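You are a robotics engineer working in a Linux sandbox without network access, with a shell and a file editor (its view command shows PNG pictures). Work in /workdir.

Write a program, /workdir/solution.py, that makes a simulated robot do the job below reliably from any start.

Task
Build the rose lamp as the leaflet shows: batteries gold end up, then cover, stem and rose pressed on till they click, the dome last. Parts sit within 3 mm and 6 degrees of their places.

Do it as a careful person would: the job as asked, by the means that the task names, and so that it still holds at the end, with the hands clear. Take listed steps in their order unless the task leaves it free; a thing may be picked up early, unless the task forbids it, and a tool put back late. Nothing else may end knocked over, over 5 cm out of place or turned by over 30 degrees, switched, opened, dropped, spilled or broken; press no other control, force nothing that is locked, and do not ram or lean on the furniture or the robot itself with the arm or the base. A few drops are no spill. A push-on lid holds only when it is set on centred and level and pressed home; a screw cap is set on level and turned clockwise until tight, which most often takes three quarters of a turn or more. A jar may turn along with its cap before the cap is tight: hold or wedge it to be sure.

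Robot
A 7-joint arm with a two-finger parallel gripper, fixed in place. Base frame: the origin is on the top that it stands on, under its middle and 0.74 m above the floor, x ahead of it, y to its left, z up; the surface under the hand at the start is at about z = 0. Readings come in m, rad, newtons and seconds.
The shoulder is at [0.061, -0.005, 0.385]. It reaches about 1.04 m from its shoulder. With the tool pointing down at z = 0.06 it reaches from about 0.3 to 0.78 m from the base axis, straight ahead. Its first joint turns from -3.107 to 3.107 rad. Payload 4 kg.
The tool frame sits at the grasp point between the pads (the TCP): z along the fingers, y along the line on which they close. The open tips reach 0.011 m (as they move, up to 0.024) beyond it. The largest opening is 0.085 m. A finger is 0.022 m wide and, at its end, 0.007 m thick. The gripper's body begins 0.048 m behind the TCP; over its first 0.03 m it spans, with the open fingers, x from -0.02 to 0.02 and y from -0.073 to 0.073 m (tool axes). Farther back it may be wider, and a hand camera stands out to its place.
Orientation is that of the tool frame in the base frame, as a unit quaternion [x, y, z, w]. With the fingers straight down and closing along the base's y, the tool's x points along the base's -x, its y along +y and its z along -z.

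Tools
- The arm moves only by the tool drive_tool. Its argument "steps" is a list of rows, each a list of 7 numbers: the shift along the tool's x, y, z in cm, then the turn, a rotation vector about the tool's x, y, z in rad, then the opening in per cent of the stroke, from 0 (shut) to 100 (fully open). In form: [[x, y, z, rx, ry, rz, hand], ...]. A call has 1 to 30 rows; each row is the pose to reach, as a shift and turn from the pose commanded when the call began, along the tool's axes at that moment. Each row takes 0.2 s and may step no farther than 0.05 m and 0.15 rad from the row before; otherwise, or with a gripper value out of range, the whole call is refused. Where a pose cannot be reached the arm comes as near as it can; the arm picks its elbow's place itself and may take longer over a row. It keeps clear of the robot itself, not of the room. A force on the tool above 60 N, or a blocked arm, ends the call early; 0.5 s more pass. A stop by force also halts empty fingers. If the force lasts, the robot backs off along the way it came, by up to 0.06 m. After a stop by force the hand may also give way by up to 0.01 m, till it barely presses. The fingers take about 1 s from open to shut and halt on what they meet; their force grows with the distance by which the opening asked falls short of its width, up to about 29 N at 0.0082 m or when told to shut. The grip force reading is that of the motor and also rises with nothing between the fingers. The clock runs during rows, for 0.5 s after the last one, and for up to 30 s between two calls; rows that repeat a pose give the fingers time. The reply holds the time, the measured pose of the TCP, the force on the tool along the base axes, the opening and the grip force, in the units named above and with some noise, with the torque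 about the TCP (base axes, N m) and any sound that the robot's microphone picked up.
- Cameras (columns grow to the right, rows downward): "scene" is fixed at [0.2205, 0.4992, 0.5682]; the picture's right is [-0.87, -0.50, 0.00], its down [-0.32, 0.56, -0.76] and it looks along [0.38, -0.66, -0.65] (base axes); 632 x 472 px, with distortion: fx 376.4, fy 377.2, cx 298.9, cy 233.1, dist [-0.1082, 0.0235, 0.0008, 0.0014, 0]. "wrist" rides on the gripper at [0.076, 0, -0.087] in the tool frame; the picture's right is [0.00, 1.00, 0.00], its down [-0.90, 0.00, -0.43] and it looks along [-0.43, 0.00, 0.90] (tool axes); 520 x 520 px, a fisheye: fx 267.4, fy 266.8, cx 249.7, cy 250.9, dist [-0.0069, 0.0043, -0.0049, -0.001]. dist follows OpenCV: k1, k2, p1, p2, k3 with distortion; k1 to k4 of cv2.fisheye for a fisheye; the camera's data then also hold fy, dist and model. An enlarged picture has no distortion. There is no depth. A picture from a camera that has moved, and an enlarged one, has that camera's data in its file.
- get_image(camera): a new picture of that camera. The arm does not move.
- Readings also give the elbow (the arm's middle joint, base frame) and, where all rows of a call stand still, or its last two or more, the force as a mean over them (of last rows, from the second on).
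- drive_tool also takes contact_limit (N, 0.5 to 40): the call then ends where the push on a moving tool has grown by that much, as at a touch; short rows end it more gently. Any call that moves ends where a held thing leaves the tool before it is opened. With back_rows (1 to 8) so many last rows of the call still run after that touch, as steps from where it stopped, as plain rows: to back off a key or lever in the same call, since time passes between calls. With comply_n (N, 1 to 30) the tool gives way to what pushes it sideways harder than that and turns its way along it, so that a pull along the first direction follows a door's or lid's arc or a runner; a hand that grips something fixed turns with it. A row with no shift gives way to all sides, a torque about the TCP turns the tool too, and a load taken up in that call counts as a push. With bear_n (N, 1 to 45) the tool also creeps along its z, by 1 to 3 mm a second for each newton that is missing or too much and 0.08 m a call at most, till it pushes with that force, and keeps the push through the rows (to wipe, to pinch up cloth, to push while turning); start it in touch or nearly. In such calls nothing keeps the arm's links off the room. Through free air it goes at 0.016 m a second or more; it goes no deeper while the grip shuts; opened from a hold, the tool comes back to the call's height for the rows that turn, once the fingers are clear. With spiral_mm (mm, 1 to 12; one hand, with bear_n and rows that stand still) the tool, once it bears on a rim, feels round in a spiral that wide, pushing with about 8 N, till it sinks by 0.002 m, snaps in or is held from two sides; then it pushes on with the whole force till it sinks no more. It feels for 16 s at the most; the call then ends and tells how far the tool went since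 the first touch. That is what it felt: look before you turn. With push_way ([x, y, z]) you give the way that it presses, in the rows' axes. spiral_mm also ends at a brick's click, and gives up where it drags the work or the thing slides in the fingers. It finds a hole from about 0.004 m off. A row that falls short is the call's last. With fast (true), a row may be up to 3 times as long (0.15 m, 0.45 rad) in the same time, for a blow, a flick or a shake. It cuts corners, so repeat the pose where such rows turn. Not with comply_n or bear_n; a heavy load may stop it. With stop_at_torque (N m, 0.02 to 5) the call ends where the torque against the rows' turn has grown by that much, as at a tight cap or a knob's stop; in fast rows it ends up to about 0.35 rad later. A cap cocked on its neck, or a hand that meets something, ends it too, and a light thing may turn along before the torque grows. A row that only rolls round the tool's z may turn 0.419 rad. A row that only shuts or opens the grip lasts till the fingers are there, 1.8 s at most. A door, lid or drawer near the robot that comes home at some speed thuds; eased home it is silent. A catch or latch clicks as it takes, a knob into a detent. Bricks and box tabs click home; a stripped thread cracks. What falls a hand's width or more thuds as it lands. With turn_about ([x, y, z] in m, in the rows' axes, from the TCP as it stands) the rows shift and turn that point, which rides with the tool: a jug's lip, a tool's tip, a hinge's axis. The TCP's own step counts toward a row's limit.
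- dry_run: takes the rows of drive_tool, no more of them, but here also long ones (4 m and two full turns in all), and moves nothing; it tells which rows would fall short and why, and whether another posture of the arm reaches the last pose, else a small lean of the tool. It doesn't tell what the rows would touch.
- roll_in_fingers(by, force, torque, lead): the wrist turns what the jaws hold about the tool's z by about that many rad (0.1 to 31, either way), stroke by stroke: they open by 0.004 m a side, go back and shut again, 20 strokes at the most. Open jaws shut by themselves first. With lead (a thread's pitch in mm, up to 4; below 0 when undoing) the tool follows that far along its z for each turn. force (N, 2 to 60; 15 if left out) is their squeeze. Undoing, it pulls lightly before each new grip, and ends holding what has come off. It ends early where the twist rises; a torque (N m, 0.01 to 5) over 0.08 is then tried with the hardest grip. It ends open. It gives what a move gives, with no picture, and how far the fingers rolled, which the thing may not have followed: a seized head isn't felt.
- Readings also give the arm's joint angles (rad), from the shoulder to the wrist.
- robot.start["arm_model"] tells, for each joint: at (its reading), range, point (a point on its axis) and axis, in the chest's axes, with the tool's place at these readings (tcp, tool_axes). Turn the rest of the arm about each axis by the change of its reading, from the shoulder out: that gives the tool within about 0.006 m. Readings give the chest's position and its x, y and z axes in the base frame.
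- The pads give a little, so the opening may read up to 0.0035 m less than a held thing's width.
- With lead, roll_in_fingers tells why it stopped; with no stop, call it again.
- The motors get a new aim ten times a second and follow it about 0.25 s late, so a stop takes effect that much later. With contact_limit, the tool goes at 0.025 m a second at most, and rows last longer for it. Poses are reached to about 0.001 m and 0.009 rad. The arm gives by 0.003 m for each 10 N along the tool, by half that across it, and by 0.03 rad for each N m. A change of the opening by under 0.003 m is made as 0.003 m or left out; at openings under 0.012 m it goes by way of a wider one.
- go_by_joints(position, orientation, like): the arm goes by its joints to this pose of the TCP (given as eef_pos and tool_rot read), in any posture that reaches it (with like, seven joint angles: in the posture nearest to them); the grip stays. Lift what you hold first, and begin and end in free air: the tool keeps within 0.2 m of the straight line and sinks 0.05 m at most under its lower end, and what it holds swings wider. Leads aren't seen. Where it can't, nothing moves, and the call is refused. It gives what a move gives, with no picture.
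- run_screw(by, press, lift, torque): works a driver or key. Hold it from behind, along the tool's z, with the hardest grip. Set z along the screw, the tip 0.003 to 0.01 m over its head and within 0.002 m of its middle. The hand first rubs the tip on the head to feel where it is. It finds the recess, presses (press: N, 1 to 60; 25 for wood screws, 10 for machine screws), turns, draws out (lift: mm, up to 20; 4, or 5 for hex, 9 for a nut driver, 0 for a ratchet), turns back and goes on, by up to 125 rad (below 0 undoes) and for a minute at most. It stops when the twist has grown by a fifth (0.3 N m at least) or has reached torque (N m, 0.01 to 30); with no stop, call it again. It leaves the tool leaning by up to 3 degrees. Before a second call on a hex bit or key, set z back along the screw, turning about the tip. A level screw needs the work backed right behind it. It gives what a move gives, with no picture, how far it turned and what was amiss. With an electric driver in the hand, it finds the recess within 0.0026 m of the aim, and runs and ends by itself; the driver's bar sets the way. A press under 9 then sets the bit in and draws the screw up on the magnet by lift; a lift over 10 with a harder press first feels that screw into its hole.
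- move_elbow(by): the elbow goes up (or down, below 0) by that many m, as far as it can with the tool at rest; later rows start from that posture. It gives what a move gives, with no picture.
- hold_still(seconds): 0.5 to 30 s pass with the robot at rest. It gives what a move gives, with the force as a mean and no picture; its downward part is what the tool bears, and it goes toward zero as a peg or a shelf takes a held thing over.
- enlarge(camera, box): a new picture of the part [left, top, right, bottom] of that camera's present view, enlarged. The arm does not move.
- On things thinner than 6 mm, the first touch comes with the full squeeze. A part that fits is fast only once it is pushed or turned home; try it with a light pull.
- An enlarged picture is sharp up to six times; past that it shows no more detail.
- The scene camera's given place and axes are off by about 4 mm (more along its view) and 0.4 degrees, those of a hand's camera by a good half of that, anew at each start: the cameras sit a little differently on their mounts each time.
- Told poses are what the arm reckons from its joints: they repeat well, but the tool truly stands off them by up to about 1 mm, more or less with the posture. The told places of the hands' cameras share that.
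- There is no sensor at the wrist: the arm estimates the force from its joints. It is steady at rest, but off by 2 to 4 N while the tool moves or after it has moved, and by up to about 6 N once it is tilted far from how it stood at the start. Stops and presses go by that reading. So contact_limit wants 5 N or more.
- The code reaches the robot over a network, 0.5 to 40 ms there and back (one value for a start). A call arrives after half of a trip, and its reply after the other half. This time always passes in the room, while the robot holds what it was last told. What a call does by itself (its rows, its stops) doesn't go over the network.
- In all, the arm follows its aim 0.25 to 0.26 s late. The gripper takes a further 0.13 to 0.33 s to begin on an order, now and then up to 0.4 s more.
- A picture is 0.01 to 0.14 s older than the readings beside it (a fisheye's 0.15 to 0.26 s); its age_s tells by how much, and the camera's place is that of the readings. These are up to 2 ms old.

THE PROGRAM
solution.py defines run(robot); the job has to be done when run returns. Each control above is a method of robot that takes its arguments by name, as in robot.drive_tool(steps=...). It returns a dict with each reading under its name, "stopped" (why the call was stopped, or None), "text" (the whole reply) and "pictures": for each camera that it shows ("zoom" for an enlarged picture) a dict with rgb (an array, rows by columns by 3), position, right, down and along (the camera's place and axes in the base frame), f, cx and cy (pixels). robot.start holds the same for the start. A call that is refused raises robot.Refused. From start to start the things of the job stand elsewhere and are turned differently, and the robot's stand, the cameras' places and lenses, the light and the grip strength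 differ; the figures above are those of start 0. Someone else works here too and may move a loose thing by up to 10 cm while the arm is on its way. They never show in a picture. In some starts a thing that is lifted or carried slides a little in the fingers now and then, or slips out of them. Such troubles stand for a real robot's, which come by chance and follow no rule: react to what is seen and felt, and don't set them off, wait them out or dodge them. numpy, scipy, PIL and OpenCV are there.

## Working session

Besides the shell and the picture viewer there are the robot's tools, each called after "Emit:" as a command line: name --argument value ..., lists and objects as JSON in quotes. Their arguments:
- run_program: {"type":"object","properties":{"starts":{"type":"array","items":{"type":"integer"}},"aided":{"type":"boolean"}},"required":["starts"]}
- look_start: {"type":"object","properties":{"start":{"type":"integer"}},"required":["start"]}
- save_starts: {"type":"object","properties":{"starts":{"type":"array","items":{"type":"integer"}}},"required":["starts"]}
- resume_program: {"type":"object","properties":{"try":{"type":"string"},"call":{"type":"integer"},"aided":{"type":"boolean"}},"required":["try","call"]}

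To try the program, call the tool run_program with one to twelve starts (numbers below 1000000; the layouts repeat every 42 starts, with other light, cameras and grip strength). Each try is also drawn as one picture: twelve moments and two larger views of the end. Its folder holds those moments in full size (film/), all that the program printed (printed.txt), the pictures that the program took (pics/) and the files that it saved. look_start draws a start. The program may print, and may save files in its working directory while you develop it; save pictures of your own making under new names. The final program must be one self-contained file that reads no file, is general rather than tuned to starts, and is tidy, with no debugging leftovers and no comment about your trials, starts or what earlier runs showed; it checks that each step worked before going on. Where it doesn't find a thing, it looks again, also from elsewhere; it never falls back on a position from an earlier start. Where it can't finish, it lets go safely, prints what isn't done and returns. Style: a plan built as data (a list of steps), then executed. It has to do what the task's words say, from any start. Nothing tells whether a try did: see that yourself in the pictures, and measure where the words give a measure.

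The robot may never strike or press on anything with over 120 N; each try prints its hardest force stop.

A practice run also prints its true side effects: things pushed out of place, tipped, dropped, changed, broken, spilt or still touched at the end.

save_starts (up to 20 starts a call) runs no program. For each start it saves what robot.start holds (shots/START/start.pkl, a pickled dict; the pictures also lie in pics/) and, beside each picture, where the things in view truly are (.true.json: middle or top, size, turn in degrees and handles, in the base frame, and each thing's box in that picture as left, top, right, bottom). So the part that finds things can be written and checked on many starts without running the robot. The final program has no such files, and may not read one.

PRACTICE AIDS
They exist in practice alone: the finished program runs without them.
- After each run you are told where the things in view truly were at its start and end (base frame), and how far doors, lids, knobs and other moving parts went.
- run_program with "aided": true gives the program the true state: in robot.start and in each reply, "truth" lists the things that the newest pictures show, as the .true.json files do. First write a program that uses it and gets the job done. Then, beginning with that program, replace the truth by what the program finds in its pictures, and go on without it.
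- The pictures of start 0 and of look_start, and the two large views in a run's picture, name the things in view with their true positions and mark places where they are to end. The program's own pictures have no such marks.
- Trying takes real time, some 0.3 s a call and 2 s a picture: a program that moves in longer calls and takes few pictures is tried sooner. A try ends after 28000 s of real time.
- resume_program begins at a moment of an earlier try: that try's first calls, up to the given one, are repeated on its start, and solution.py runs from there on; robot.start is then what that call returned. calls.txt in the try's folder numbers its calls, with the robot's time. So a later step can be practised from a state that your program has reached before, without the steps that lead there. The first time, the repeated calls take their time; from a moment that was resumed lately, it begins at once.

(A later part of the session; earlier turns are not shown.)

```bash
cd /workdir && cat src/j_job.py
```

```text
# ---------------------------------------------------------------- the job

# gates:  the heights above its seat at which the part's foot passes into something narrow
# forces: the pushes (N) that are tried in turn to bring it home
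# play:   how far the part may hang from where it is seen to be in the fingers
Step = namedtuple("Step", "title part seat gates forces clicks play", defaults=[0.004])

PLAN = [
    *[Step("put battery %d in, gold end up" % k, "battery", Pose(well + 0.006 * UP), (0.034,), (7,), False)
      for k, well in enumerate(WELLS, 1)],
    Step("press the cover on", "cover", Pose(FELT * UP), (0.023, 0.006), (16, 20, 24), True),
    Step("press the stem on", "stem", Pose(0.060 * UP), (0.011,), (14, 18, 22), True),
    *[Step("push leaf %d into its slot" % k, "leaf", Pose(slot + 0.022 * UP), (0.012,), (9, 12), False)
      for k, slot in enumerate(SLOTS, 1)],
    Step("press the rose on", "rose", Pose(0.093 * UP), (0.011,), (14, 18, 22), True),
    Step("set the dome over it all", "dome", Pose(0.027 * UP), (0.108, 0.007), (5,), False, 0.011),
]
TRIES = 4  # after so many misses, a part is moved elsewhere and taken anew


class Builder:
    """Carries out the steps of the plan."""

    def __init__(self, robot):
        self.scout = Scout(robot)
        self.arm, self.eye, self.room = self.scout.arm, self.scout.eye, self.scout.room
        self.first_hold = None  # the held part's pose in the tool's axes, as it was picked up

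    def seat(self, step):
        if self.room.base is None:
            raise Trouble("the base is not to be found")
        return self.room.base.pose @ step.seat

    def fetch(self, step):
        """Picks up a part for a step. Where it can't be got at, picks up what is in the way or draws the part out."""
        room, seat = self.room, self.seat(step)

        def effort(thing):
            away = np.linalg.norm((thing.centre - seat.p)[:2])
            if away < 0.07:
                return away
            move = Planner(room, thing).move(thing.pose, seat)
            return 1 + move.cost if move else np.inf

        if not room.loose(step.part):
            raise Trouble("no %s is to be found" % step.part)
        thing = min(room.loose(step.part), key=effort)
        near = [other for other in room.things if other.seat is None and other is not thing
                and np.linalg.norm(other.centre - thing.centre) < other.radius + thing.radius + 0.03]
        if not all(self.scout.measure(other) for other in [other for other in near if not other.views] + [thing]):
            raise Trouble("a part is no longer where it was")
        for slack in (0.0, 0.0015, 0.003) if thing.misses < TRIES or thing.name == "dome" else ():
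            move = Planner(room, thing, slack=slack).next_move(None if thing.toppled else seat)
            if move:
                return self.pick(thing, move)
            for other in near:
                if other.name not in ("base", "leaf") and Planner(room, thing, other, slack).next_move(seat):
                    move = Planner(room, other, slack=slack).next_move(None)
                    if move:
                        return self.pick(other, move)
        thing.misses = 0
        way = thing.name != "dome" and Planner(room, thing).drag()
        if not way:
            raise Trouble("the %s can't be got at" % step.part)
        self.drag(thing, *way)

    def drag(self, thing, start, end):
        """Draws a part along with the shut fingertips on top of it."""
        arm, shift = self.arm, end.p - start.p
        self.room.drags.append(shift)
        self.scout.travel(start.raised(HOP))
        arm.grip(0.0)
        arm.feel(start.raised(-0.01), 5, 0.001)
        arm.bear(6, [arm.pose] * 20)
        arm.bear(6, line(arm.pose, arm.pose.moved(shift), 0.004))
        thing.pose, thing.views = thing.pose.moved(shift), []
        self.back_off()

    def is_clear(self, tool, gap):
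        """Whether the hand, with its load or else with narrowed fingers, has this much room at a pose."""
        room = self.room
        return room.clearance(Solids(room.solids()), tool, self.arm.opening if room.held else NARROW, room.load()) > gap

    def pick(self, thing, move):
        """Takes a last look at a part from just above it, grips it, checks the grip and lifts it."""
        arm, room, scout = self.arm, self.room, self.scout
        hold = move.stance.tool.inv() @ thing.pose
        thing.misses += 1
        over = [move.stance.tool.raised(HOP + more) for more in (0.0, 0.02, 0.04)]
        scout.travel(next((pose for pose in over if self.is_clear(pose, 0.004)), over[-1]))
        arm.grip(move.stance.opening)
        view = self.eye.zoom(thing.centre, thing.radius + 0.015)
        if not scout.is_there(thing, view):
            raise Trouble("the %s is no longer where it was" % thing.name)
        scout.refit(thing, thing.views + [view], 0.003)
        tool = thing.pose @ hold.inv()
        arm.settle(tool.raised(HOP - 0.01))
        arm.feel(tool, 7, 0.002)
        if arm.pose.p[2] > tool.p[2] + 0.002:
            raise Trouble("the fingers met something beside the %s" % thing.name)
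        tips = tool.at([[side * PAD, 0, tip_reach(move.grasp.width)] for side in (-1, 1)])
        if tips[:, 2].min() < thing.floor + 0.001:  # a flat part: the tips have to slide on what it lies on
            arm.feel(tool.raised(-0.005), 5, 0.0005)
            swing_out = tip_reach(move.grasp.width) - tip_reach(move.stance.opening)
            arm.go(arm.pose.raised(-swing_out * tool.axis[2] - 0.0003))
        miss = arm.pose.inv() @ tool
        width = arm.grip(0.0)
        if not max(0.001, move.grasp.width - 0.005) < width < move.grasp.width + 0.004:
            arm.grip(move.stance.opening)
            raise Trouble("the fingers did not shut on the %s" % thing.name)
        hold = Pose(miss.p * [1, 0, 1], rot_y(turn_of(miss.R)[1])) @ hold
        if thing.name == "leaf" and thing.pose.p[2] < BOARD_TOP - 0.01 < thing.floor:
            room.slots.append(room.board.inv() @ thing.pose)
        room.held, room.grasp = thing, Grasp(hold.inv(), move.grasp.width, 0.0)
        self.first_hold, thing.misses, arm.clicked = hold, 0, False
        arm.follow(room.ascent(arm.pose, arm.pose.p[2] + HOP, 0.005)[1:])

    def check_hold(self):
        """Looks how the part sits in the fingers, where it may have slid or turned."""
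        room, tool = self.room, self.arm.pose
        thing = room.held
        held = tool @ room.grasp.tool.inv()
        view = self.eye.zoom(held.at([0, 0, min(thing.length / 2, 0.025)]), min(thing.radius, 0.055) + 0.012)
        pads = tool @ Pose([0, 0, tip_reach(room.grasp.width) - 0.008])
        turns = 0.05 * np.arange(-12, 13) if thing.name == "dome" else (0.0, 0.2, -0.2, 0.45, -0.45)
        starts = [pads @ Pose([0, 0, 0], rot_y(turn)) @ pads.inv() @ held.raised(-slide)
                  for slide, turn in product((0.0, 0.006, 0.012), turns)
                  if room.grasp.width > 0.005]  # an edge shows neither
        leeway = [0.001, 0.0003, 0.001, 0.005, 0.02, 0.005]
        fits = [fit_outline(thing.kind.shape, start, [view], leeway, pads, 0.004, room.screens(thing))
                for start in [tool @ self.first_hold] + starts]
        thing.pose = max(fits, key=lambda fit: fit[1] + 0.25 * (fit is fits[0]))[0]
        room.grasp = room.grasp._replace(tool=thing.pose.inv() @ tool)

    def note_slide(self, slide):
        """Takes in that the held part hangs so much lower than was thought."""
        arm, room = self.arm, self.room
        self.first_hold = arm.pose.inv() @ (arm.pose @ room.grasp.tool.inv()).raised(-slide)
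        room.grasp = room.grasp._replace(tool=self.first_hold.inv())

    def sound(self, tool, aside, depth):
        """Touches the held leaf down beside a slot to feel how far it has slid in the fingers.
        Gives the tool's pose with the leaf in the slot."""
        arm, beside = self.arm, tool.moved(0.004 * aside)
        arm.go(beside.raised(arm.pose.p[2] - tool.p[2]))
        slide = arm.pose.p[2] - tool.p[2] - depth if arm.feel(beside.raised(depth - 0.004), 6, 0.001) else 0.0
        self.note_slide(slide)
        arm.go(beside.raised(slide + depth + 0.005))
        return tool.raised(slide)

    def tool_for(self, target, near):
        """The tool pose, close to a given one, that brings the held part to a target."""
        hold = self.room.grasp.tool.inv()
        if self.room.held.name == "leaf":
            R = max(target.R @ turns_about_z(2) @ hold.R.T, key=lambda axes: np.sum(axes * near.R))
        else:
            R = swing((near @ hold).axis, target.axis) @ near.R
        return Pose(target.p - R @ hold.p, R)

    def line_up(self, step, tool):
        """Looks at the base and the held part together. Gives the tool's pose with the part in its seat."""
        room, scout = self.room, self.scout
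        before = room.base.pose
        self.check_hold()
        share = scout.refit(room.base, [scout.masked(self.eye.zoom(before.at(FELT * UP), 0.07))], 0.004)
        if share < 0.22 or np.linalg.norm(room.base.pose.p - before.p) > 0.004:
            room.set_base(before)
            room.base.views = []
            raise Trouble("the base is no longer where it was")
        # Seen from low down, a shift along the line of sight can't be told from a change of height.
        sight = unit(before.p - self.arm.pose.at(CAMERA.p)) * [1, 1, 0]
        room.set_base(room.base.pose.moved(-sight * (sight @ (room.base.pose.p - before.p))))
        goal = self.tool_for(self.seat(step), tool)
        if np.linalg.norm(goal.p - tool.p) > step.play + 0.001 or angle_between(goal.axis, tool.axis) > 0.08:
            raise Trouble("the %s has slid in the fingers" % step.part)
        return goal

    def hover(self, step, tool, gate):
        """Brings the held part's foot to just above a gate. Gives the tool's pose with the part in its seat."""
        arm = self.arm
        if arm.feel(tool.raised(gate + 0.004), 7, 0.002):
            early = arm.pose.p[2] - tool.p[2] - gate
            if early < 0.016:
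                self.note_slide(early)
            raise Trouble("the %s touched down early" % step.part)
        tool = self.line_up(step, tool)
        arm.settle(tool.raised(gate + 0.003))
        return tool

    def tap_in(self, tool, across, depth):
        """Finds a slot by touching down step by step across it. A leaf that is held by its edges would only
        swivel if it were slid about."""
        arm = self.arm
        for k in sorted(range(-5, 6), key=abs):
            aside = tool.moved(0.0007 * k * across)
            arm.settle(aside.raised(depth + 0.003))
            arm.feel(aside.raised(-0.001), 5, 0.0006)
            if arm.pose.p[2] < tool.p[2] + depth - 0.0035:
                return
            arm.go(aside.raised(depth + 0.003))
        raise Trouble("the leaf's tab does not find the slot")

    def insert(self, step, stance):
        """Lowers the held part into its seat and pushes it home."""
        arm = self.arm
        self.scout.travel(stance.tool.raised(step.gates[0] + 0.02))
        tool = self.line_up(step, stance.tool)
        if step.part == "leaf":
            tool = self.sound(tool, self.room.base.pose.R @ unit(step.seat.p * [1, 1, 0]), step.gates[0])
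        for gate in step.gates:
            tool = self.hover(step, tool, gate)
        entered = tool.p[2] + np.clip(step.gates[-1] - 0.0035, 0.0025, 0.012)
        arm.clicked = False
        if step.part == "leaf" and self.room.grasp.width > 0.005:
            self.tap_in(tool, self.seat(step).R[:, 0], step.gates[-1])
        else:
            arm.feel(tool.raised(-0.001), 9, 0.001)
        for force in step.forces:
            if not arm.clicked and arm.pose.p[2] > entered:
                arm.bear(step.forces[0], spiral_mm=4)
            if not arm.clicked:
                arm.bear(force)
            if not step.clicks and arm.pose.p[2] < tool.p[2] + 0.001:
                break
        if arm.clicked:  # the catch takes a little short of home
            arm.bear(step.forces[0])
        if not arm.clicked and arm.pose.p[2] > max(entered, tool.p[2] + step.play):
            self.room.base.views = []
            raise Trouble("the %s does not go in" % step.part)
        if step.part == "stem" and not arm.clicked and arm.pose.p[2] < tool.p[2] + 0.002:
            self.room.held.misses = TRIES
            raise Trouble("the stem goes in without a click, so it may be upside down")

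    def release(self, opening):
        arm, room = self.arm, self.room
        room.held.pose = arm.pose @ room.grasp.tool.inv()
        room.held.misses = 0
        room.held = room.grasp = None
        arm.grip(opening)
        self.back_off()

    def back_off(self):
        """Goes straight up from the work and narrows the empty fingers."""
        for height in (HOP, 0.02, 0.02):
            if not self.is_clear(self.arm.pose, 0.012):
                self.scout.rise(height)
        if self.room.held is None:
            self.arm.asked = NARROW

    def put_down(self, move):
        """Puts the held part on the table or, if it is a leaf, back into the board."""
        arm, thing = self.arm, self.room.held
        floor = BOARD_TOP * self.room.may_rest(move.end.p, BOARD_TOP)
        self.scout.travel(move.stance.tool.raised(HOP))
        self.check_hold()
        tool = self.tool_for(move.end, move.stance.tool)
        if floor:
            across, depth = move.end.R[:, 0], thing.kind.sockets[floor] / 1000
            self.tap_in(self.sound(tool, across, depth), across, depth)
        else:
            arm.settle(tool.raised(0.02))
            arm.feel(tool.raised(-0.002), 5, 0.0007)
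        self.release(move.stance.opening)
        thing.pose, thing.floor, thing.views = move.end, floor, []

    def set_down(self):
        """Lowers the held part onto whatever is under it and lets go of it there."""
        arm = self.arm
        self.room.held.views = []
        arm.feel(arm.pose.raised(-arm.pose.p[2]), 5, 0.002)
        self.release(arm.opening + 0.01)

    def place_for(self, seat):
        """The best move for the held part, or None."""
        moves = (Planner(self.room, self.room.held, slack=slack).next_move(seat) for slack in (0.002, 0.005))
        return next(filter(None, moves), None)

    def put_aside(self):
        """Carries the held part, high over all else, to a free place on the table."""
        move = self.place_for(None)
        if move is None:
            return self.set_down()
        over = move.stance.tool.raised(0.16)
        self.scout.rise(over.p[2] - self.arm.pose.p[2])
        self.scout.travel(over)
        self.put_down(move)

    def press_down(self, step, thing):
        """Presses on a part's top with the shut fingers till it clicks."""
        arm = self.arm
        top = Grasp(Pose([0, 0, thing.length + tip_reach(0)], aim(0)), 0.0, 0.0)
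        stance = Planner(self.room, thing).stance(top, self.seat(step))
        if stance:
            self.scout.travel(stance.tool.raised(0.025))
            arm.grip(0.0)
            arm.feel(stance.tool.raised(-0.002), 9, 0.001)
            for force in (*step.forces, 30):
                if not arm.clicked:
                    arm.bear(force)
            self.back_off()

    def inspect(self, step, thing, count=2):
        """Looks how a part sits. Gives how far it is beside its seat, how far above it, and its tilt."""
        room, scout = self.room, self.scout
        thing.pose = self.seat(step)
        point = thing.middle if thing.kind.sockets else thing.centre
        views = scout.close_views(thing, point, thing.radius + 0.015, count)
        if not views:
            raise Trouble("the %s can't be seen from anywhere" % thing.name)
        scout.refit(room.base, [self.eye.zoom(room.base.centre, 0.075)], 0.004)
        seat = self.seat(step)
        leeway = [0.002, 0.002, 0.003, 0.04, 0.04, 0.04 if thing.name == "leaf" else 1e-4]
        starts = scout.dome_poses(thing, views) if thing.name == "dome" else [seat, seat.raised(step.gates[-1] / 2)]
        fits = [fit_outline(thing.kind.shape, start, views, leeway, start, 0.006, room.screens(thing))
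                for start in starts]
        thing.pose, share = max(fits, key=lambda fit: fit[1] + 0.1 * (fit is fits[0]), default=(seat, 0.0))
        off = thing.centre - seat.at([0, 0, thing.length / 2])
        return (np.hypot(*off[:2]), off[2], angle_between(thing.pose.axis, UP)) if share > 0.18 else (np.inf,) * 3

    def deliver(self, step):
        """Takes the held part to its seat or, for a new grasp, to the table."""
        room = self.room
        thing = room.held
        if thing.toppled:  # it may swing in the fingers, so it is stood up first
            return self.put_aside()
        seat = self.seat(step) if thing.name == step.part else None
        thing.misses += 1
        move = self.place_for(seat if thing.misses <= TRIES else None)
        if move is None:
            self.set_down()
            raise Trouble("there was no good place for the %s as it was held" % thing.name)
        if move.end is not seat:
            return self.put_down(move)
        self.insert(step, move.stance)
        thing.seat = step.seat
        self.release(move.stance.opening)

    def confirm(self, step, thing):
        """Makes sure that a part has clicked or, if it has no catch, sits within 3 mm and 6 degrees of its place."""
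        arm = self.arm
        for count in (2, 4):
            beside, above, tilt = self.inspect(step, thing, count)
            if step.clicks and not arm.clicked and beside < 0.006 and tilt < rad(15):
                self.press_down(step, thing)
            if arm.clicked if step.clicks else np.hypot(beside, above) < 0.003 and tilt < rad(6):
                thing.pose = self.seat(step)
                return
        thing.seat, thing.floor, thing.views = None, max(thing.kind.sockets, default=0.0), []
        raise Trouble("the %s does not sit right" % thing.name)

    def recover(self, step):
        """After a mishap: finds out whether the hand still holds its part, and gets clear of the work.
        A part that was lost right over its seat is looked for there first."""
        arm, room, thing = self.arm, self.room, self.room.held
        arm.now = arm.robot.hold_still(seconds=1.0)
        if thing and arm.opening < room.grasp.width / 2:
            room.held = room.grasp = None
            if thing.name == step.part and room.base and np.linalg.norm((thing.pose.p - self.seat(step).p)[:2]) < 0.01:
                thing.seat, thing.pose = step.seat, self.seat(step)
            else:
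                room.things.remove(thing)
        self.back_off()

    def perform(self, step):
        """Works at one step, trying again after mishaps, till its part is seen or heard to be in place."""
        room = self.room
        room.dead_ends, room.drags, mishap = [], [], False
        for _ in range(20):
            if self.arm.knocks > 3:
                raise Trouble("something is in the arm's way")
            if self.scout.searches > 2:
                raise Trouble("searched in vain for: " + ", ".join(filter(room.missing, KIT)))
            try:
                if mishap:
                    self.recover(step)
                    mishap = False
                placed = [thing for thing in room.things if thing.seat is step.seat]
                if placed:
                    return self.confirm(step, placed[0])
                if room.base and not room.base.views:
                    if room.held and room.held.name == "dome":  # the base is hard to make out through the glass
                        self.put_aside()
                    self.scout.measure(room.base)
                if room.held is None or room.base is None:
                    self.scout.take_stock()
                if room.held is None:
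                    self.fetch(step)
                if room.held:
                    self.deliver(step)
            except (Trouble, self.arm.robot.Refused) as trouble:
                print("%s: %s" % (step.title, trouble))
                mishap = True
        raise Trouble("it failed too often")

    def let_go(self, step):
        """Gives up a step: puts down what is still held, on the free table or else right under the hand."""
        try:
            self.recover(step)
            if self.room.held:
                self.put_aside()
        finally:
            if self.room.held:
                self.set_down()


def run(robot):
    """Works through the plan and leaves the hand clear of the lamp."""
    builder, to_do = Builder(robot), list(PLAN)
    try:
        while to_do:
            builder.perform(to_do[0])
            print("Done:", to_do.pop(0).title)
    except Exception as trouble:  # whatever stops the job, the hand has to let go safely
        print("Stopped: %s. Not done: %s." % (trouble, "; ".join(step.title for step in to_do)))
    try:
        if to_do:
            builder.let_go(to_do[0])
        builder.scout.rise(0.25 - builder.arm.pose.p[2])
    except (Trouble, robot.Refused) as trouble:
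        print("The hand could not get clear: %s." % trouble)
```

```bash
cd /workdir && cat src/i_scout.py
```

```text
# ---------------------------------------------------------------- looking round

HIGH = 0.19  # at this height the empty hand passes over every part, wherever that stands
NARROW = 0.016  # fingers that are open this far hide little
Fit = namedtuple("Fit", "score likeness pose floor")


class Scout:
    """Takes the hand through the room and keeps what is known of the room true."""

    def __init__(self, robot):
        self.arm = Arm(robot)
        self.eye = Eye(self.arm)
        self.room = Room(self.arm.chain)
        self.calibrated = False
        self.searches = 0  # how often the whole table was searched in vain

    def travel(self, goal, path=None):
        """Takes the tool to a pose by a clear way, and checks that it got there."""
        arm, room = self.arm, self.room
        path = path or room.route(arm.pose, goal, arm.opening)
        try:
            if path is None:
                raise Blocked("no clear way leads there")
            arm.sweep(path, room.leeway(path))
            if np.linalg.norm(arm.pose.p - goal.p) > 0.002:
                arm.go(goal)
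            if np.linalg.norm(arm.pose.p - goal.p) > 0.005 or angle_between(arm.pose.R[0], goal.R[0]) > 0.05:
                raise Blocked("the arm did not get there")
        except Blocked:
            room.dead_ends.append(goal.at([0, 0, -arm.chain.hand]))
            raise

    def rise(self, height):
        """Goes straight up by this much, as far as the forearm has room."""
        arm, room = self.arm, self.room
        obstacles = Solids(room.fixtures())
        least = min(0, room.arm_room(obstacles, arm.pose))
        path = room.ascent(arm.pose, arm.pose.p[2] + height, 0.01)[1:]
        arm.follow(list(takewhile(lambda pose: room.arm_room(obstacles, pose) >= least, path)))

    def visit(self, point, distances, sights=(), thing=None, lowest=0.0):
        """Goes to where the camera sees a point. Gives the line of sight, or None where there is no such place."""
        arm = self.arm
        for tool, _ in zip(self.room.viewpoints(point, distances, arm.pose, arm.opening, sights, thing), range(8)):
            path = self.room.route(arm.pose, tool, arm.opening, lowest)
            if path:
                self.travel(tool, path)
                return unit(point - tool.at(CAMERA.p))
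        return None

    def masked(self, view):
        """A picture in which what is held counts as part of the hand, unless it is of glass."""
        room = self.room
        if room.held and room.held.name != "dome":
            room.held.pose = self.arm.pose @ room.grasp.tool.inv()
            view.hand += room.held.solids()
        return view

    def overviews(self, spots):
        """Whole pictures from high over some spots."""
        views = []
        for spot in spots:
            if self.visit(spot * [1, 1, 0], (0.22, 0.27, 0.32), lowest=HIGH) is not None:
                views.append(self.masked(self.eye.whole()))
        return views

    def close_views(self, thing, point, radius, count=2):
        """Enlarged pictures of the place round a point, from different sides."""
        views, sights = [], []
        for k in range(count):
            distances = (0.19, 0.24) if k == 2 else (0.075, 0.1, 0.13, 0.17, 0.22, 0.3)
            far = np.linalg.norm((self.arm.pose.p - point)[:2]) > 0.15
            sight = self.visit(thing.middle if thing.toppled else point, distances, sights, thing, HIGH * far)
            if sight is not None:
                sights.append(sight)
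                views.append(self.masked(self.eye.zoom(point, radius)))
        return views

    def find_fixtures(self):
        """Finds the table, the board and the leaflet, keeping above the leaflet and below the shelf."""
        arm, room, chain = self.arm, self.room, self.arm.chain
        pictures = arm.robot.start["pictures"]
        room.board, score = find_board([View(pictures["scene"]), self.eye.view(pictures["wrist"])])
        bearing = chain.inward(room.board.p if score > 0.5 else arm.pose.p) + np.pi
        arm.asked = NARROW
        views = []
        for reach, turns in ((0.5, (-0.25, 0.0, 0.25)), (0.38, (0.8, 0.4, -0.4, -0.8))):
            for turn in turns:
                spot = chain.shoulder * [1, 1, 0] + reach * level(bearing + turn) + 0.29 * UP
                station = Pose(spot, aim(chain.inward(spot) - 1.2 * np.sign(turn)))
                arm.sweep(chain.arc(arm.pose, station, arm.q) + [station], 0.04)
                views.append(self.eye.whole())
            room.table = find_table(views)
            room.board, score = find_board(views)
            leaflet, other = find_leaflet(views, room.table, room.board)
            if min(score, other) > 0.55:
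                room.leaflet = leaflet
                self.place_board(views)
                return views
        self.searches += 1
        raise Trouble("the parts board and the leaflet are not to be seen")

    def place_board(self, views):
        """Corrects the board's pose by its outline, and looks for it anew where that doesn't fit."""
        room, leeway = self.room, [0.005, 0.005, 1e-5, 1e-5, 1e-5, 0.03]
        blockers = [s for thing in room.things if thing is not room.held for s in thing.solids()]
        for again in (False, True):
            pose, score = find_board(views) if again else (room.board, 1.0)
            pose, share = fit_outline(BOARD_SHAPE, pose, views, leeway, blockers=blockers)
            if score > 0.55 and share > 0.4:
                room.board = pose if pose.R[0] @ room.board.R[0] > 0 else pose.turned(np.pi)
                return

    def search(self, views, thing=None):
        return Search(self.room, views, [other for other in self.room.things if other not in (thing, self.room.held)])

    def refit(self, thing, views, reach=0.005, mount=None, propped=False):
        """Corrects the pose of a resting thing by its outline. Gives the share of the outline that is seen.
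        Its height and its tilt stay as they are, unless it may be propped on something."""
        turns = thing.name in ("base", "leaf") or abs(thing.pose.axis[2]) < 0.95
        yaw = (0.03 if thing.name == "base" else 0.15) if turns else 1e-4
        leeway = [0.004, 0.004, 0.004, 0.15, 0.15, yaw] if propped else [0.004, 0.004, 1e-5, 1e-4, 1e-4, yaw]
        pose, share = fit_outline(thing.kind.shape, thing.pose, views, leeway, Pose(thing.centre), reach,
                                  self.room.screens(thing), mount)
        if thing.name == "base":
            self.room.set_base(pose)
        thing.pose = pose
        return share

    def locate(self, thing, views):
        """Gives a thing the pose, of those near its own, that suits the pictures best in colours and outline.
        Tells how well the colours agree."""
        search = self.search(views, thing)
        options = [search.polish(thing)] + search.candidates(thing.name, thing.middle, thing.radius + 0.03)
        options.sort(key=lambda pair: -pair[0])

        def try_out(pose, floor, propped=False):
            thing.pose, thing.floor = pose, floor
            share = self.refit(thing, views, 0.008 if thing.name == "base" else 0.005, propped=propped)
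            likeness = search.likeness(thing)
            return Fit(likeness + share, likeness, thing.pose, floor)

        starts = [(other.pose, other.floor) for score, other in options[:5] if score >= 0.6 * options[0][0]]
        best = max((try_out(*start) for start in starts), key=lambda fit: fit.score)
        if thing.name not in ("base", "dome") or thing.toppled:
            rolls = (0.0, 0.5, -0.5) if thing.name == "leaf" and best.likeness < 0.85 else (0.0,)
            _, lifted = max((search.polish(Thing(thing.name, pose.turned(roll), floor), True)
                             for (pose, floor), roll in product(starts[:len(rolls)], rolls)), key=lambda pair: pair[0])
            free = max(try_out(best.pose, best.floor, True), try_out(lifted.pose, lifted.floor, True),
                       key=lambda fit: fit.score)
            ups = [fit.pose.R[2] if thing.name == "leaf" else fit.pose.axis for fit in (free, best)]
            least = 0.25 if thing.name == "rose" else 0.12  # uneven petals look like a slight tilt
            differs = angle_between(*ups) > least or abs((free.pose.p - best.pose.p)[2]) > 0.003
            if differs and free.score > best.score + 0.1:
                best = free
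        thing.pose, thing.floor = best.pose, best.floor
        return best.likeness

    def turn_base(self, views):
        """Finds how the base is turned: by its empty wells and slots, which are darker than what lies
        beside them, and by what stands in the others."""
        room, search = self.room, Search(self.room, views, [])
        fitted = room.fitted()
        shown = [thing for thing in fitted if thing.name == "leaf" or (thing.name == "battery" and not room.covered)]
        holes = [np.outer([1, 0.96, 1.04, 0.87, 1.13], slot) + FELT * UP for slot in SLOTS]
        if not room.covered:
            holes += [np.array([rot_z(rad(turn)) @ well for turn in (0, -8, 8, -60, 60)]) + DECK * UP for well in WELLS]
        holes = [hole for hole in holes
                 if all(np.linalg.norm((hole[0] - thing.seat.p)[:2]) > 0.005 for thing in fitted)]
        poses = [Pose(room.base.pose.p, rot_z(yaw)) for yaw in rad(np.arange(0, 360, 2))]
        scores = np.array([sum(search.likeness(Thing(thing.name, pose @ thing.seat)) for thing in shown)
                           for pose in poses])
        for view, hole in product(views, holes):
            points = np.array([pose.at(hole) for pose in poses])
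            hidden = Solids(view.hand + room.screens(room.base)).hide(view.pose.p, points.reshape(-1, 3))
            light = np.log(sample(hues(view.rgb)[2], view.pixels(points)))
            darker = np.clip(light[:, 3:].min(axis=1) - light[:, :3].min(axis=1), 0, 0.7)
            scores = scores + darker * ~hidden.reshape(len(poses), -1).any(axis=1) / len(views)
        room.set_base(poses[np.argmax(sum(np.roll(scores, k) for k in (-2, -1, 0, 1, 2)))])

    def turn_stem(self, stem, views):
        """Puts a lying stem the right way round: its light is paler and warmer in colour than its steel plug."""
        def ivory(view, end):
            steps = np.linspace(-1, 1, 9)[:, None]
            across = unit(np.cross(stem.pose.axis, end - view.pose.p))
            pixels = view.pixels((end + 0.003 * steps * stem.pose.axis)[:, None] + 0.002 * steps * across)
            red, blue, light = (sample(image, pixels) for image in hues(view.rgb))
            return np.median(np.log(light)) + 3 * np.median(red - blue)

        ends, screens = stem.pose.at([0.005 * UP, 0.039 * UP]), self.room.screens(stem)
        views = [view for view in views if not Solids(view.hand + screens).hide(view.pose.p, ends).any()] or views
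        if sum(ivory(view, ends[0]) - ivory(view, ends[1]) for view in views) > 0:
            stem.pose = stem.pose @ Pose(stem.length * UP, rot_y(np.pi))

    def dome_poses(self, dome, views):
        """How a dome over its seat may stand, by where its knob is seen. Off centre, it rides up and leans outward."""
        search = Search(self.room, views, [])
        guesses = [dome] + [other for _, other in search.candidates("dome", dome.middle, 0.05)]
        likeness, found = max((search.polish(guess, True) for guess in guesses), key=lambda pair: pair[0])
        foot = dome.pose.p + (found.middle - dome.middle) * [0.3, 0.3, 1]
        return [Pose(foot, swing(UP, unit(found.middle - foot)))] if likeness > 0.35 else []

    def measure(self, thing):
        """Looks closely at a thing and corrects its pose. One that isn't there is forgotten.
        The first pictures of the base, from all sides, also show how the camera sits on its mount."""
        mount = self.eye.mount if thing.name == "base" and not self.calibrated else None
        before, fresh = thing.pose, not thing.views
        count = 4 if thing.name == "base" else 2 + min(thing.misses, 2)
        for tries_left in (2, 1, 0):
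            aimed = thing.centre
            thing.views = views = self.close_views(thing, aimed, thing.radius + 0.015, count)
            likeness = self.locate(thing, views) if views else 0.0
            if likeness < 0.25:
                break
            if np.linalg.norm(thing.centre - aimed) > 0.012:
                continue
            if mount is not None:
                mount[:] = 0
                self.calibrated = self.refit(thing, views, 0.016, mount) > 0.5
                if tries_left and not self.calibrated:
                    continue
            if thing.name == "base":
                self.room.set_base(Pose(thing.pose.p, before.R))
                if fresh or mount is not None or np.linalg.norm(thing.pose.p - before.p) > 0.003:
                    self.turn_base(views)
            if self.refit(thing, views, mount=mount) < 0.12 or likeness < 0.35:
                break
            if thing.name == "stem" and thing.lies:
                self.turn_stem(thing, views)
            return True
        self.room.things.remove(thing)
        return False

    def is_there(self, thing, view):
        """Whether a close picture shows a thing where it is thought to be, as far as it can tell."""
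        search = self.search([view], thing)
        score, found = search.polish(thing)
        near = np.linalg.norm(found.middle - thing.middle) < 0.005
        return search.agreement(thing, view) is None or (score > 0.25 and near)

    def find_missing(self, views):
        """Adds the parts that the pictures show and the room lacks, and looks closely at the doubtful ones."""
        room, search, doubtful = self.room, self.search(views), []
        for name in KIT:
            for score, thing in search.candidates(name) if room.missing(name) else []:
                apart = all(Solids(other.solids()).gap(thing.middle[None])[0] > 0.004
                            for other in room.things if other.seat is None and other is not room.held)
                if score > 0.28 and apart and room.missing(name):
                    room.things.append(thing)
                    search.accept(thing)
                    if score < 0.45 or name == "base" or thing.toppled or len(views) == 1:
                        doubtful.append(thing)
        for thing in doubtful:
            self.measure(thing)

    def take_stock(self):
        """Checks that the board and every part are where they were, and looks for whatever isn't."""
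        room = self.room
        views = [] if room.leaflet else self.find_fixtures()
        resting = [thing for thing in room.things if thing.seat is None and thing is not room.held]
        if resting:
            views = self.overviews(spread([room.board.p] + [thing.centre for thing in resting], 0.2))
            self.place_board(views)
        for thing in resting:
            search = self.search(views, thing)
            if max((search.agreement(thing, view) or 0 for view in views), default=0) < 0.3:
                self.measure(thing)
        corners = room.board.at([[x * BOARD[0], y * BOARD[1], 0] for x, y in ((1, 1), (1, -1), (-1, -1), (-1, 1))])
        for spots in (corners, None, room.table_spots(0.25), None, room.table_spots(0.15)):
            if not any(map(room.missing, KIT)):
                break
            views = [*views, *self.overviews([] if spots is None else spots)][-16:]
            self.find_missing([self.eye.scene()] if spots is None else views)
        self.searches += any(map(room.missing, KIT))
```

```bash
cd /workdir && cat src/g_room.py src/h_plan.py
```

```text
# ---------------------------------------------------------------- the room and the ways through it

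# The table stands in a corner of the room, under a shelf. In the leaflet's axes:
CORNER = np.array([0.75, 0.18])
SHELF = np.array([0.0, -0.02, 0.7])  # its lower front edge


class Room:
    """What is known to stand where."""

    def __init__(self, chain):
        self.chain = chain
        self.board = self.leaflet = self.table = None
        self.things = []
        self.held = self.grasp = None
        self.slots = []  # the poses on the board in which leaves have stood
        self.dead_ends = []  # places that the wrist did not get to
        self.drags = []  # the shifts by which parts were drawn along

    @property
    def base(self):
        return next((thing for thing in self.things if thing.name == "base"), None)

    @property
    def covered(self):
        return any(thing.name == "cover" for thing in self.fitted())

    def loose(self, name):
        return [thing for thing in self.things if thing.name == name and thing.seat is None]

    def fitted(self):
        return [thing for thing in self.things if thing.seat is not None]

    def missing(self, name):
        return KIT[name].count - sum(thing.name == name for thing in self.things)

    def set_base(self, pose):
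        self.base.pose = pose
        for thing in self.fitted():
            thing.pose = pose @ thing.seat

    def fixtures(self):
        """The table; the robot's plate, mast and trunk; the board; the leaflet, the walls and the shelf."""
        trunk = Pose(self.chain.shoulder * [1, 1, 0])
        solids = [solid(ORIGIN, (-3, -3, -1), (3, 3, 0)), solid(ORIGIN, (-0.1, -0.14, 0), (0.13, 0.23, 0.11)),
                  solid(Pose([-0.05, 0.17, 0]), (-0.04, -0.04, 0), (0.04, 0.04, 2), True),
                  solid(trunk, (-0.07, -0.07, 0), (0.07, 0.07, 0.45), True),
                  solid(self.board, -BOARD, BOARD + BOARD_TOP * UP)]
        if self.leaflet:
            slope = self.leaflet @ Pose([0, 0, 0], spin([rad(55), 0, 0]))
            shelf = np.vstack([solid(self.leaflet @ Pose(SHELF, spin([turn, 0, 0])), (-3, 0, -3), (3, 3, 3))
                               for turn in rad([0, 45, 90])])[[0, 1, 4, 7]]
            solids += [solid(slope, (-0.235, -0.01, -0.3), (0.235, 0.335, 0.004)),
                       solid(self.leaflet, (CORNER[0], -3, -1), (3, 3, 2)),
                       solid(self.leaflet, (-3, CORNER[1], -1), (3, 3, 2)), shelf]
        return solids

    def solids(self, *without):
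        standing = [thing for thing in self.things if thing not in (self.held, *without)]
        return self.fixtures() + [s for thing in standing for s in thing.solids()]

    def screens(self, thing):
        """The solids that may hide a thing."""
        return self.solids(thing, *[other for other in self.things if other.name == "dome"])[4:]

    def load(self):
        """Points on what is held, in the tool's axes. A leaf may have slid on without showing it."""
        if self.held is None:
            return None
        points = self.held.points()
        return self.grasp.tool.inv().at(np.vstack([points, points - 0.01 * UP]) if self.held.name == "leaf" else points)

    def may_rest(self, spot, floor):
        """Whether there is something of this height under a spot."""
        if np.hypot(spot[0], spot[1]) > 1.05:
            return False
        if self.leaflet:
            x, y, _ = self.leaflet.inv().at(spot)
            if y > (0.002 if abs(x) < 0.23 else 0.19):
                return False
        if floor in (FELT, DECK):
            away = np.linalg.norm((spot - self.base.pose.p)[:2]) if self.base else 1.0
            return away < 0.028 if floor == DECK else 0.024 < away < 0.055
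        beyond = np.max(np.abs(self.board.inv().at(spot)[:2]) - BOARD[:2])
        return (beyond < 0) == (floor == BOARD_TOP)

    def on_table(self, spot):
        return self.table[np.linalg.norm((GRID - spot)[..., :2], axis=2) < 0.03].all()

    def arm_room(self, obstacles, tool):
        """The room to spare round the forearm. It is below 0 where the arm doesn't reach."""
        if self.chain.joints(tool) is None:
            return -1.0
        return np.min(obstacles.gap(self.chain.forearm(tool)) - np.linspace(0.08, 0.055, 9))

    def strain(self, obstacles, tool):
        """A cost for working from a pose where the forearm has little room, or which it did not get to before."""
        spare = self.arm_room(obstacles, tool)
        if spare < 0.01:
            return np.inf
        wrist = self.chain.forearm(tool)[-1]
        return 25 * max(0, 0.04 - spare) + 3 * sum(np.linalg.norm(wrist - end) < 0.08 for end in self.dead_ends)

    def clearance(self, obstacles, tool, opening, load=None):
        """The room to spare round the hand and round a load, given as points in the tool's axes.
        It is below 0 where the forearm has no room."""
        if self.arm_room(obstacles, tool) < 0:
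            return -1.0
        points, needs = hand_points(round(opening, 3))
        gap = np.min(obstacles.gap(tool.at(points)) - needs)
        return gap if load is None else min(gap, obstacles.gap(tool.at(load)).min())

    def leeway(self, path):
        """How far the elbow may stray along a path without coming near the shelf."""
        elbows = [self.chain.elbow(q) for q in map(self.chain.joints, path) if q is not None]
        gap = SHELF[1] - max((self.leaflet.inv().at(elbow)[1] for elbow in elbows), default=0)
        return np.clip(gap - 0.1, 0.025, 0.07)

    def ascent(self, pose, height, stride=0.02):
        """Poses that lead up to a height: drawn toward the arm's base where its reach runs out,
        and turned where its last joint does."""
        path = [pose]
        for step in line(pose, pose.raised(height - pose.p[2]), stride) if height > pose.p[2] else []:
            pose = pose.raised(step.p[2] - pose.p[2])
            while self.chain.stretch(pose) > 0.986:
                pose = pose.moved(0.002 * level(self.chain.inward(pose.p)))
            roll, stop = self.chain.joints(pose)[6], self.chain.high[6] - 0.06
            pose = pose.turned(roll - np.clip(roll, -stop, stop))
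            path.append(pose)
        return path

    def hop(self, start, end, opening, lowest):
        """Poses that lead up, across at the lowest height that is clear, and down again."""
        obstacles, load = Solids(self.solids()), self.load()
        for height in np.arange(max(lowest, min(start.p[2], end.p[2])), 0.4, 0.015):
            up, down = self.ascent(start, height), self.ascent(end, height)[::-1]
            across = self.chain.arc(up[-1], down[0])
            if across and all(self.clearance(obstacles, pose, opening, load) > 0.012
                              for pose in up[1:][-1:] + across[::-1]):
                return (up[1:] + up[-1:] if up[1:] else []) + across + down + down[1:][-1:]
        return None

    def route(self, start, end, opening, lowest=0.0):
        """A clear way in one hop or else in two, by a place nearer to the arm's base. None where there is none."""
        path = self.hop(start, end, opening, lowest)
        across = not path and self.chain.arc(start, end)
        for pull, share, height in product((0.0, 0.08, 0.16, 0.24), (0.5, 0.2, 0.8), (0.22, 0.3)) if across else []:
            on_way = across[int(share * len(across))]
            via = on_way.raised(height - on_way.p[2]).moved(pull * level(self.chain.inward(on_way.p)))
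            if self.chain.ease(via) > 0.1 and self.clearance(Solids(self.solids()), via, opening, self.load()) > 0.02:
                first = self.hop(start, via, opening, lowest)
                second = first and self.hop(via, end, opening, lowest)
                if second:
                    return first + second
        return path

    def viewpoints(self, point, distances, here, opening, sights=(), thing=None):
        """Tool poses from which the camera sees a point, the best first: near, and aslant, and from
        another side than the earlier sights, and not along a leaf's edge."""
        inward, now = self.chain.inward(point), self.chain.joints(here)
        obstacles, screens, load = Solids(self.solids()), Solids(self.screens(thing)), self.load()
        options = []
        leans = [(0, lean, 0) for lean in (0, 0.35, 0.7, -0.17, -0.35)] + list(product((-0.3, 0.3), (0, -0.25), [0]))
        for distance, lean, turn in product(distances, leans, np.arange(-2.4, 2.5, 0.4)):
            R = rot_z(inward) @ spin(lean) @ aim(turn)
            tool = Pose(point - distance * R[:, 2], R)
            ease = self.chain.ease(tool)
            if ease > 0.15:
                eye = tool.at(CAMERA.p)
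                sight = unit(point - eye)
                cost = (8 * distance + 0.5 * abs(lean[1]) + 2 * abs(lean[0]) + max(0, 0.5 - ease)
                        + 2 * max(0, 0.4 - angle_between(sight, -UP))
                        + 3 * sum(max(0, 0.75 - angle_between(sight, other)) for other in sights)
                        + (0 if now is None else 0.1 * np.abs(self.chain.joints(tool) - now).sum())
                        + 2 * screens.hide(eye, point[None] + 0.004 * UP)[0] + self.strain(obstacles, tool))
                if thing and thing.name == "leaf":
                    cost += 4 * max(0, 0.5 - abs(sight @ thing.pose.R[:, 0]))
                options.append((cost, len(options), tool))
        return (tool for cost, _, tool in sorted(options)
                if cost < np.inf and self.clearance(obstacles, tool, opening, load) > 0.015)

    def table_spots(self, apart):
        """Spots all over the table, as far as the arm reaches."""
        inside = cv2.distanceTransform(self.table, cv2.DIST_L2, 3) * CELL > 0.05
        away = np.linalg.norm((GRID - self.chain.shoulder)[..., :2], axis=2)
        spots = spread(GRID[::4, ::4][(inside & (away > 0.3) & (away < 0.8))[::4, ::4]], apart)
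        return sorted(spots, key=lambda spot: wrap(self.chain.inward(spot) + np.pi))

    def free_spots(self, thing):
        """Places on the bare table, easy to reach and with room round them, the handiest first."""
        inside = cv2.distanceTransform(self.table, cv2.DIST_L2, 3) * CELL
        spots, inside = GRID[::6, ::6].reshape(-1, 3), inside[::6, ::6].ravel()
        room = np.minimum(Solids(self.solids(thing)[1:]).gap(spots + 0.01 * UP), inside)
        if self.base and not self.base.views:  # it may have been moved
            room = np.minimum(room, np.linalg.norm(spots - self.base.pose.p, axis=1) - 0.13)
        cost = (4 * np.abs(np.linalg.norm((spots - self.chain.shoulder)[:, :2], axis=1) - 0.52)
                + np.linalg.norm(spots - thing.centre, axis=1) + 12 * np.maximum(0, 0.09 - room))
        return spread([spots[k] for k in np.argsort(cost) if room[k] > thing.radius + 0.015][:80], 0.08)[:4]


# ---------------------------------------------------------------- choosing grasps

Grasp = namedtuple("Grasp", "tool width cost")  # the tool's pose in the part's axes
Stance = namedtuple("Stance", "cost tool opening")  # the tool's pose in the room, and how far the fingers may open
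Move = namedtuple("Move", "cost grasp stance end")  # with the stance that comes next, and the part's pose at the end
HOP = 0.04  # the hand comes down on a stance, and leaves it, from this height


@lru_cache(maxsize=None)
def grasps_of(name):
    """All the ways to hold a kind of part."""
    grasps = []
    for grip in KIT[name].grips:
        width, depth = grip.width / 1000, grip.depth / 1000
        if grip.turn is None:
            for share, aside, side in product((1, 0.5), (0, 0.005, -0.005), (1, -1)):
                R = np.column_stack([[0, side, 0], [0, 0, side], [1, 0, 0]])
                place = [share * depth - tip_reach(width), aside, width / 2]
                grasps.append(Grasp(Pose(place, R), width, 1.8 - 0.4 * share + 20 * abs(aside)))
            continue
        span, window = np.array(grip.span) / 1000, np.array(grip.window) / 1000
        for pitch in rad([pitch for pitch in range(-170, 181, 10) if grip.pitches[0] <= abs(pitch) <= grip.pitches[1]]):
            R = aim(0, pitch)
            tip = span.mean() * UP + 0.009 * R[:, 2]
            rise, side = PAD * abs(np.sin(pitch)), np.sign(pitch)
            tip[2] = np.clip(tip[2], window[0] + rise, max(window[0] + rise, window[1] - rise))
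            if abs(np.sin(pitch)) > 0.49:
                tip[0] = side * min(side * tip[0], depth - PAD * abs(np.cos(pitch)))
            x, _, z = ((np.linspace(*span, 40)[:, None] * UP - tip) @ R).T
            touch = np.mean((np.abs(x) < PAD) & (z < 0) & (z > -0.036)) * np.ptp(span)
            if touch > min(0.006, 1.5 * depth):
                tool = Pose([0, 0, 0], rot_z(rad(grip.turn))) @ Pose(tip - tip_reach(width) * R[:, 2], R)
                grasps.append(Grasp(tool, width, 0.002 / min(touch, 0.012) + 0.3 * max(0, 4.5 - grip.depth)))
    return grasps


class Planner:
    """Finds the grasp and the arm's stances to move one part from a pose to another.
    It may reckon without another part, and with some slack where the fingers could brush past things."""

    def __init__(self, room, thing, without=None, slack=0.0):
        self.room, self.thing, self.slack = room, thing, slack
        self.obstacles = Solids(room.solids(thing, without))
        self.reachable, self.best = {}, {}

    def options(self, grasp, pose):
        """The tool poses within reach that have this grasp on the part, each with a cost, cheapest first."""
        if (grasp, pose) not in self.reachable:
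            if self.thing.name == "leaf":
                turns = turns_about_z(2)
            else:
                count = 24 if abs(pose.axis[2]) > 0.9 else 72
                turns = rot_z(np.arctan2(pose.R[2, 1], pose.R[2, 0])) @ turns_about_z(count)
            turned = pose.R @ turns
            _, roll, down = (turned[:, 2] @ grasp.tool.R).T
            options = []
            for k in np.flatnonzero((np.abs(roll) < 0.3) & (down < 0.02)):
                tool = Pose(pose.p, turned[k]) @ grasp.tool
                ease = self.room.chain.ease(tool)
                if ease > 0.1:
                    lean = angle_between(tool.axis, -UP)
                    cost = lean ** 2 + 2 * abs(roll[k]) + 2 * max(0, 0.3 - ease) + 0.15 * max(0, 1 - ease)
                    options.append((cost, tool))
            self.reachable[grasp, pose] = sorted(options, key=lambda option: option[0])
        return self.reachable[grasp, pose]

    def stance(self, grasp, pose):
        """The best of the options that keeps clear of all else, or None."""
        if (grasp, pose) not in self.best:
            best = None
            for cost, tool in self.options(grasp, pose):
                if best and cost >= best.cost:
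                    break
                cost += self.room.strain(self.obstacles, tool.raised(HOP))
                if cost == np.inf or self.room.clearance(self.obstacles, tool, grasp.width) < -self.slack:
                    continue
                for spare, worry in ((0.016, 0.0), (0.007, 0.3)):
                    gap = min(self.room.clearance(self.obstacles, tool.raised(height), grasp.width + spare)
                              for height in (0.003, 0.02, HOP))
                    total = cost + worry + 1.5 * max(0, 1 - gap / 0.0045)
                    if gap > 0.001 - self.slack and (best is None or total < best.cost):
                        best = Stance(total, tool, grasp.width + spare)
                    if gap > 0.004:
                        break
            self.best[grasp, pose] = best
        return self.best[grasp, pose]

    def move(self, start, end, limit=np.inf):
        """The cheapest move between two poses of the part (from None: as it is held) that costs less than the limit."""
        grasps, poses = (grasps_of(self.thing.name), [start, end]) if start else ([self.room.grasp], [end])
        bounds = [(grasp.cost + sum(self.options(grasp, pose)[0][0] for pose in poses), grasp)
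                  for grasp in grasps if all(self.options(grasp, pose) for pose in poses)]
        best = None
        for bound, grasp in sorted(bounds, key=lambda pair: pair[0]):
            if bound < limit and all(self.stance(grasp, pose) for pose in poses):
                stances = [self.stance(grasp, pose) for pose in poses]
                cost = grasp.cost + sum(stance.cost for stance in stances)
                if cost < limit:
                    limit, best = cost, Move(cost, grasp, stances[0], end)
        return best

    def resting_poses(self):
        """Poses in which the part may be put down: on the free table or, for a leaf, back in the board."""
        room, thing = self.room, self.thing
        poses = [room.board @ slot for slot in room.slots if thing.name == "leaf"]
        others = [Solids(other.solids()) for other in room.things if other is not thing]
        poses = [pose for pose in poses if all(other.gap(pose.at(thing.points())).min() > 0.003 for other in others)]
        for spot, (tilt, foot, turn, steady) in product(room.free_spots(thing), thing.kind.rests):
            for yaw in np.arange(steady * (12 if tilt % 180 else 1)) * np.pi / 6:
                R = rot_z(yaw) @ rot_y(rad(tilt)) @ rot_z(rad(turn))
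                poses.append(Pose(spot + foot / 1000 * UP - R[:, 2] * [1, 1, 0] * thing.length / 2, R))
        return poses

    def next_move(self, seat):
        """Straight to the seat or, where there is none or that is too awkward, to a handy pose on the table."""
        start = None if self.thing is self.room.held else self.thing.pose
        if start and not any(self.stance(grasp, start) for grasp in grasps_of(self.thing.name)):
            return None
        best = seat and self.move(start, seat)
        limit = best.cost - 0.7 if best else np.inf
        if limit < 1.8:
            return best
        for rest in self.resting_poses():
            first = self.move(start, rest, limit)
            if first:
                second = seat and self.move(rest, seat, limit - first.cost)
                total = first.cost + (second.cost if second else 20 + 5 * angle_between(rest.axis, UP))
                if total < limit:
                    best, limit = first, total
        return best

    def ways_out(self):
        """Level shifts that take the part out into the open without running it into anything, the best first."""
        room, thing = self.room, self.thing
        points = thing.pose.at(thing.points())
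        flat = points * [1, 1, 0] + (thing.floor + 0.003) * UP
        under = flat.mean(axis=0, keepdims=True) - 0.004 * UP
        beside = Solids([s for s in room.solids(thing)[1:] if Solids([s]).gap(under)[0] > 0])
        least, ways = self.obstacles.gap(points).min() - 0.001, []
        for heading, length in product(np.arange(16) * np.pi / 8, (0.03, 0.06, 0.09)):
            shift = length * level(heading)
            free = all(self.obstacles.gap(points + share * shift).min() > least for share in np.linspace(0, 1, 10))
            if free and room.on_table(thing.centre + shift):
                rolls = np.linalg.norm(np.cross(thing.pose.axis, level(heading)))
                far = np.linalg.norm((thing.centre + shift - room.chain.shoulder)[:2])
                tried = sum(angle_between(shift, other) < 0.6 for other in room.drags)
                cost = (0.2 * length + 0.02 * rolls + 0.1 * abs(far - 0.52) + 0.03 * tried
                        - min(beside.gap(flat + shift).min(), 0.04))
                ways.append((cost, len(ways), shift))
        return [shift for _, _, shift in sorted(ways)]

    def drag(self):
        """The two tool poses between which the shut fingertips, resting on the part, draw it out, or None."""
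        room, thing = self.room, self.thing
        points = thing.pose.at(thing.points())
        top = points[np.linalg.norm((points - thing.middle)[:, :2], axis=1) < 0.013, 2].max()
        tools = []
        for lean, turn in product((0, 0.2, -0.2, 0.4, -0.4), np.arange(8) * np.pi / 4):
            R = rot_z(room.chain.inward(thing.middle)) @ rot_y(lean) @ aim(turn)
            tools.append(Pose(thing.middle * [1, 1, 0] + (top + PAD * abs(lean)) * UP - tip_reach(0) * R[:, 2], R))
        for shift, tool in product(self.ways_out(), tools):
            way = [tool.moved(share * shift + height * UP) for share in (0, 0.5, 1) for height in (0, HOP)]
            if all(room.chain.ease(pose) > 0.1 and room.clearance(self.obstacles, pose, 0.0) > 0 for pose in way):
                return tool, tool.moved(shift)
        return None
```

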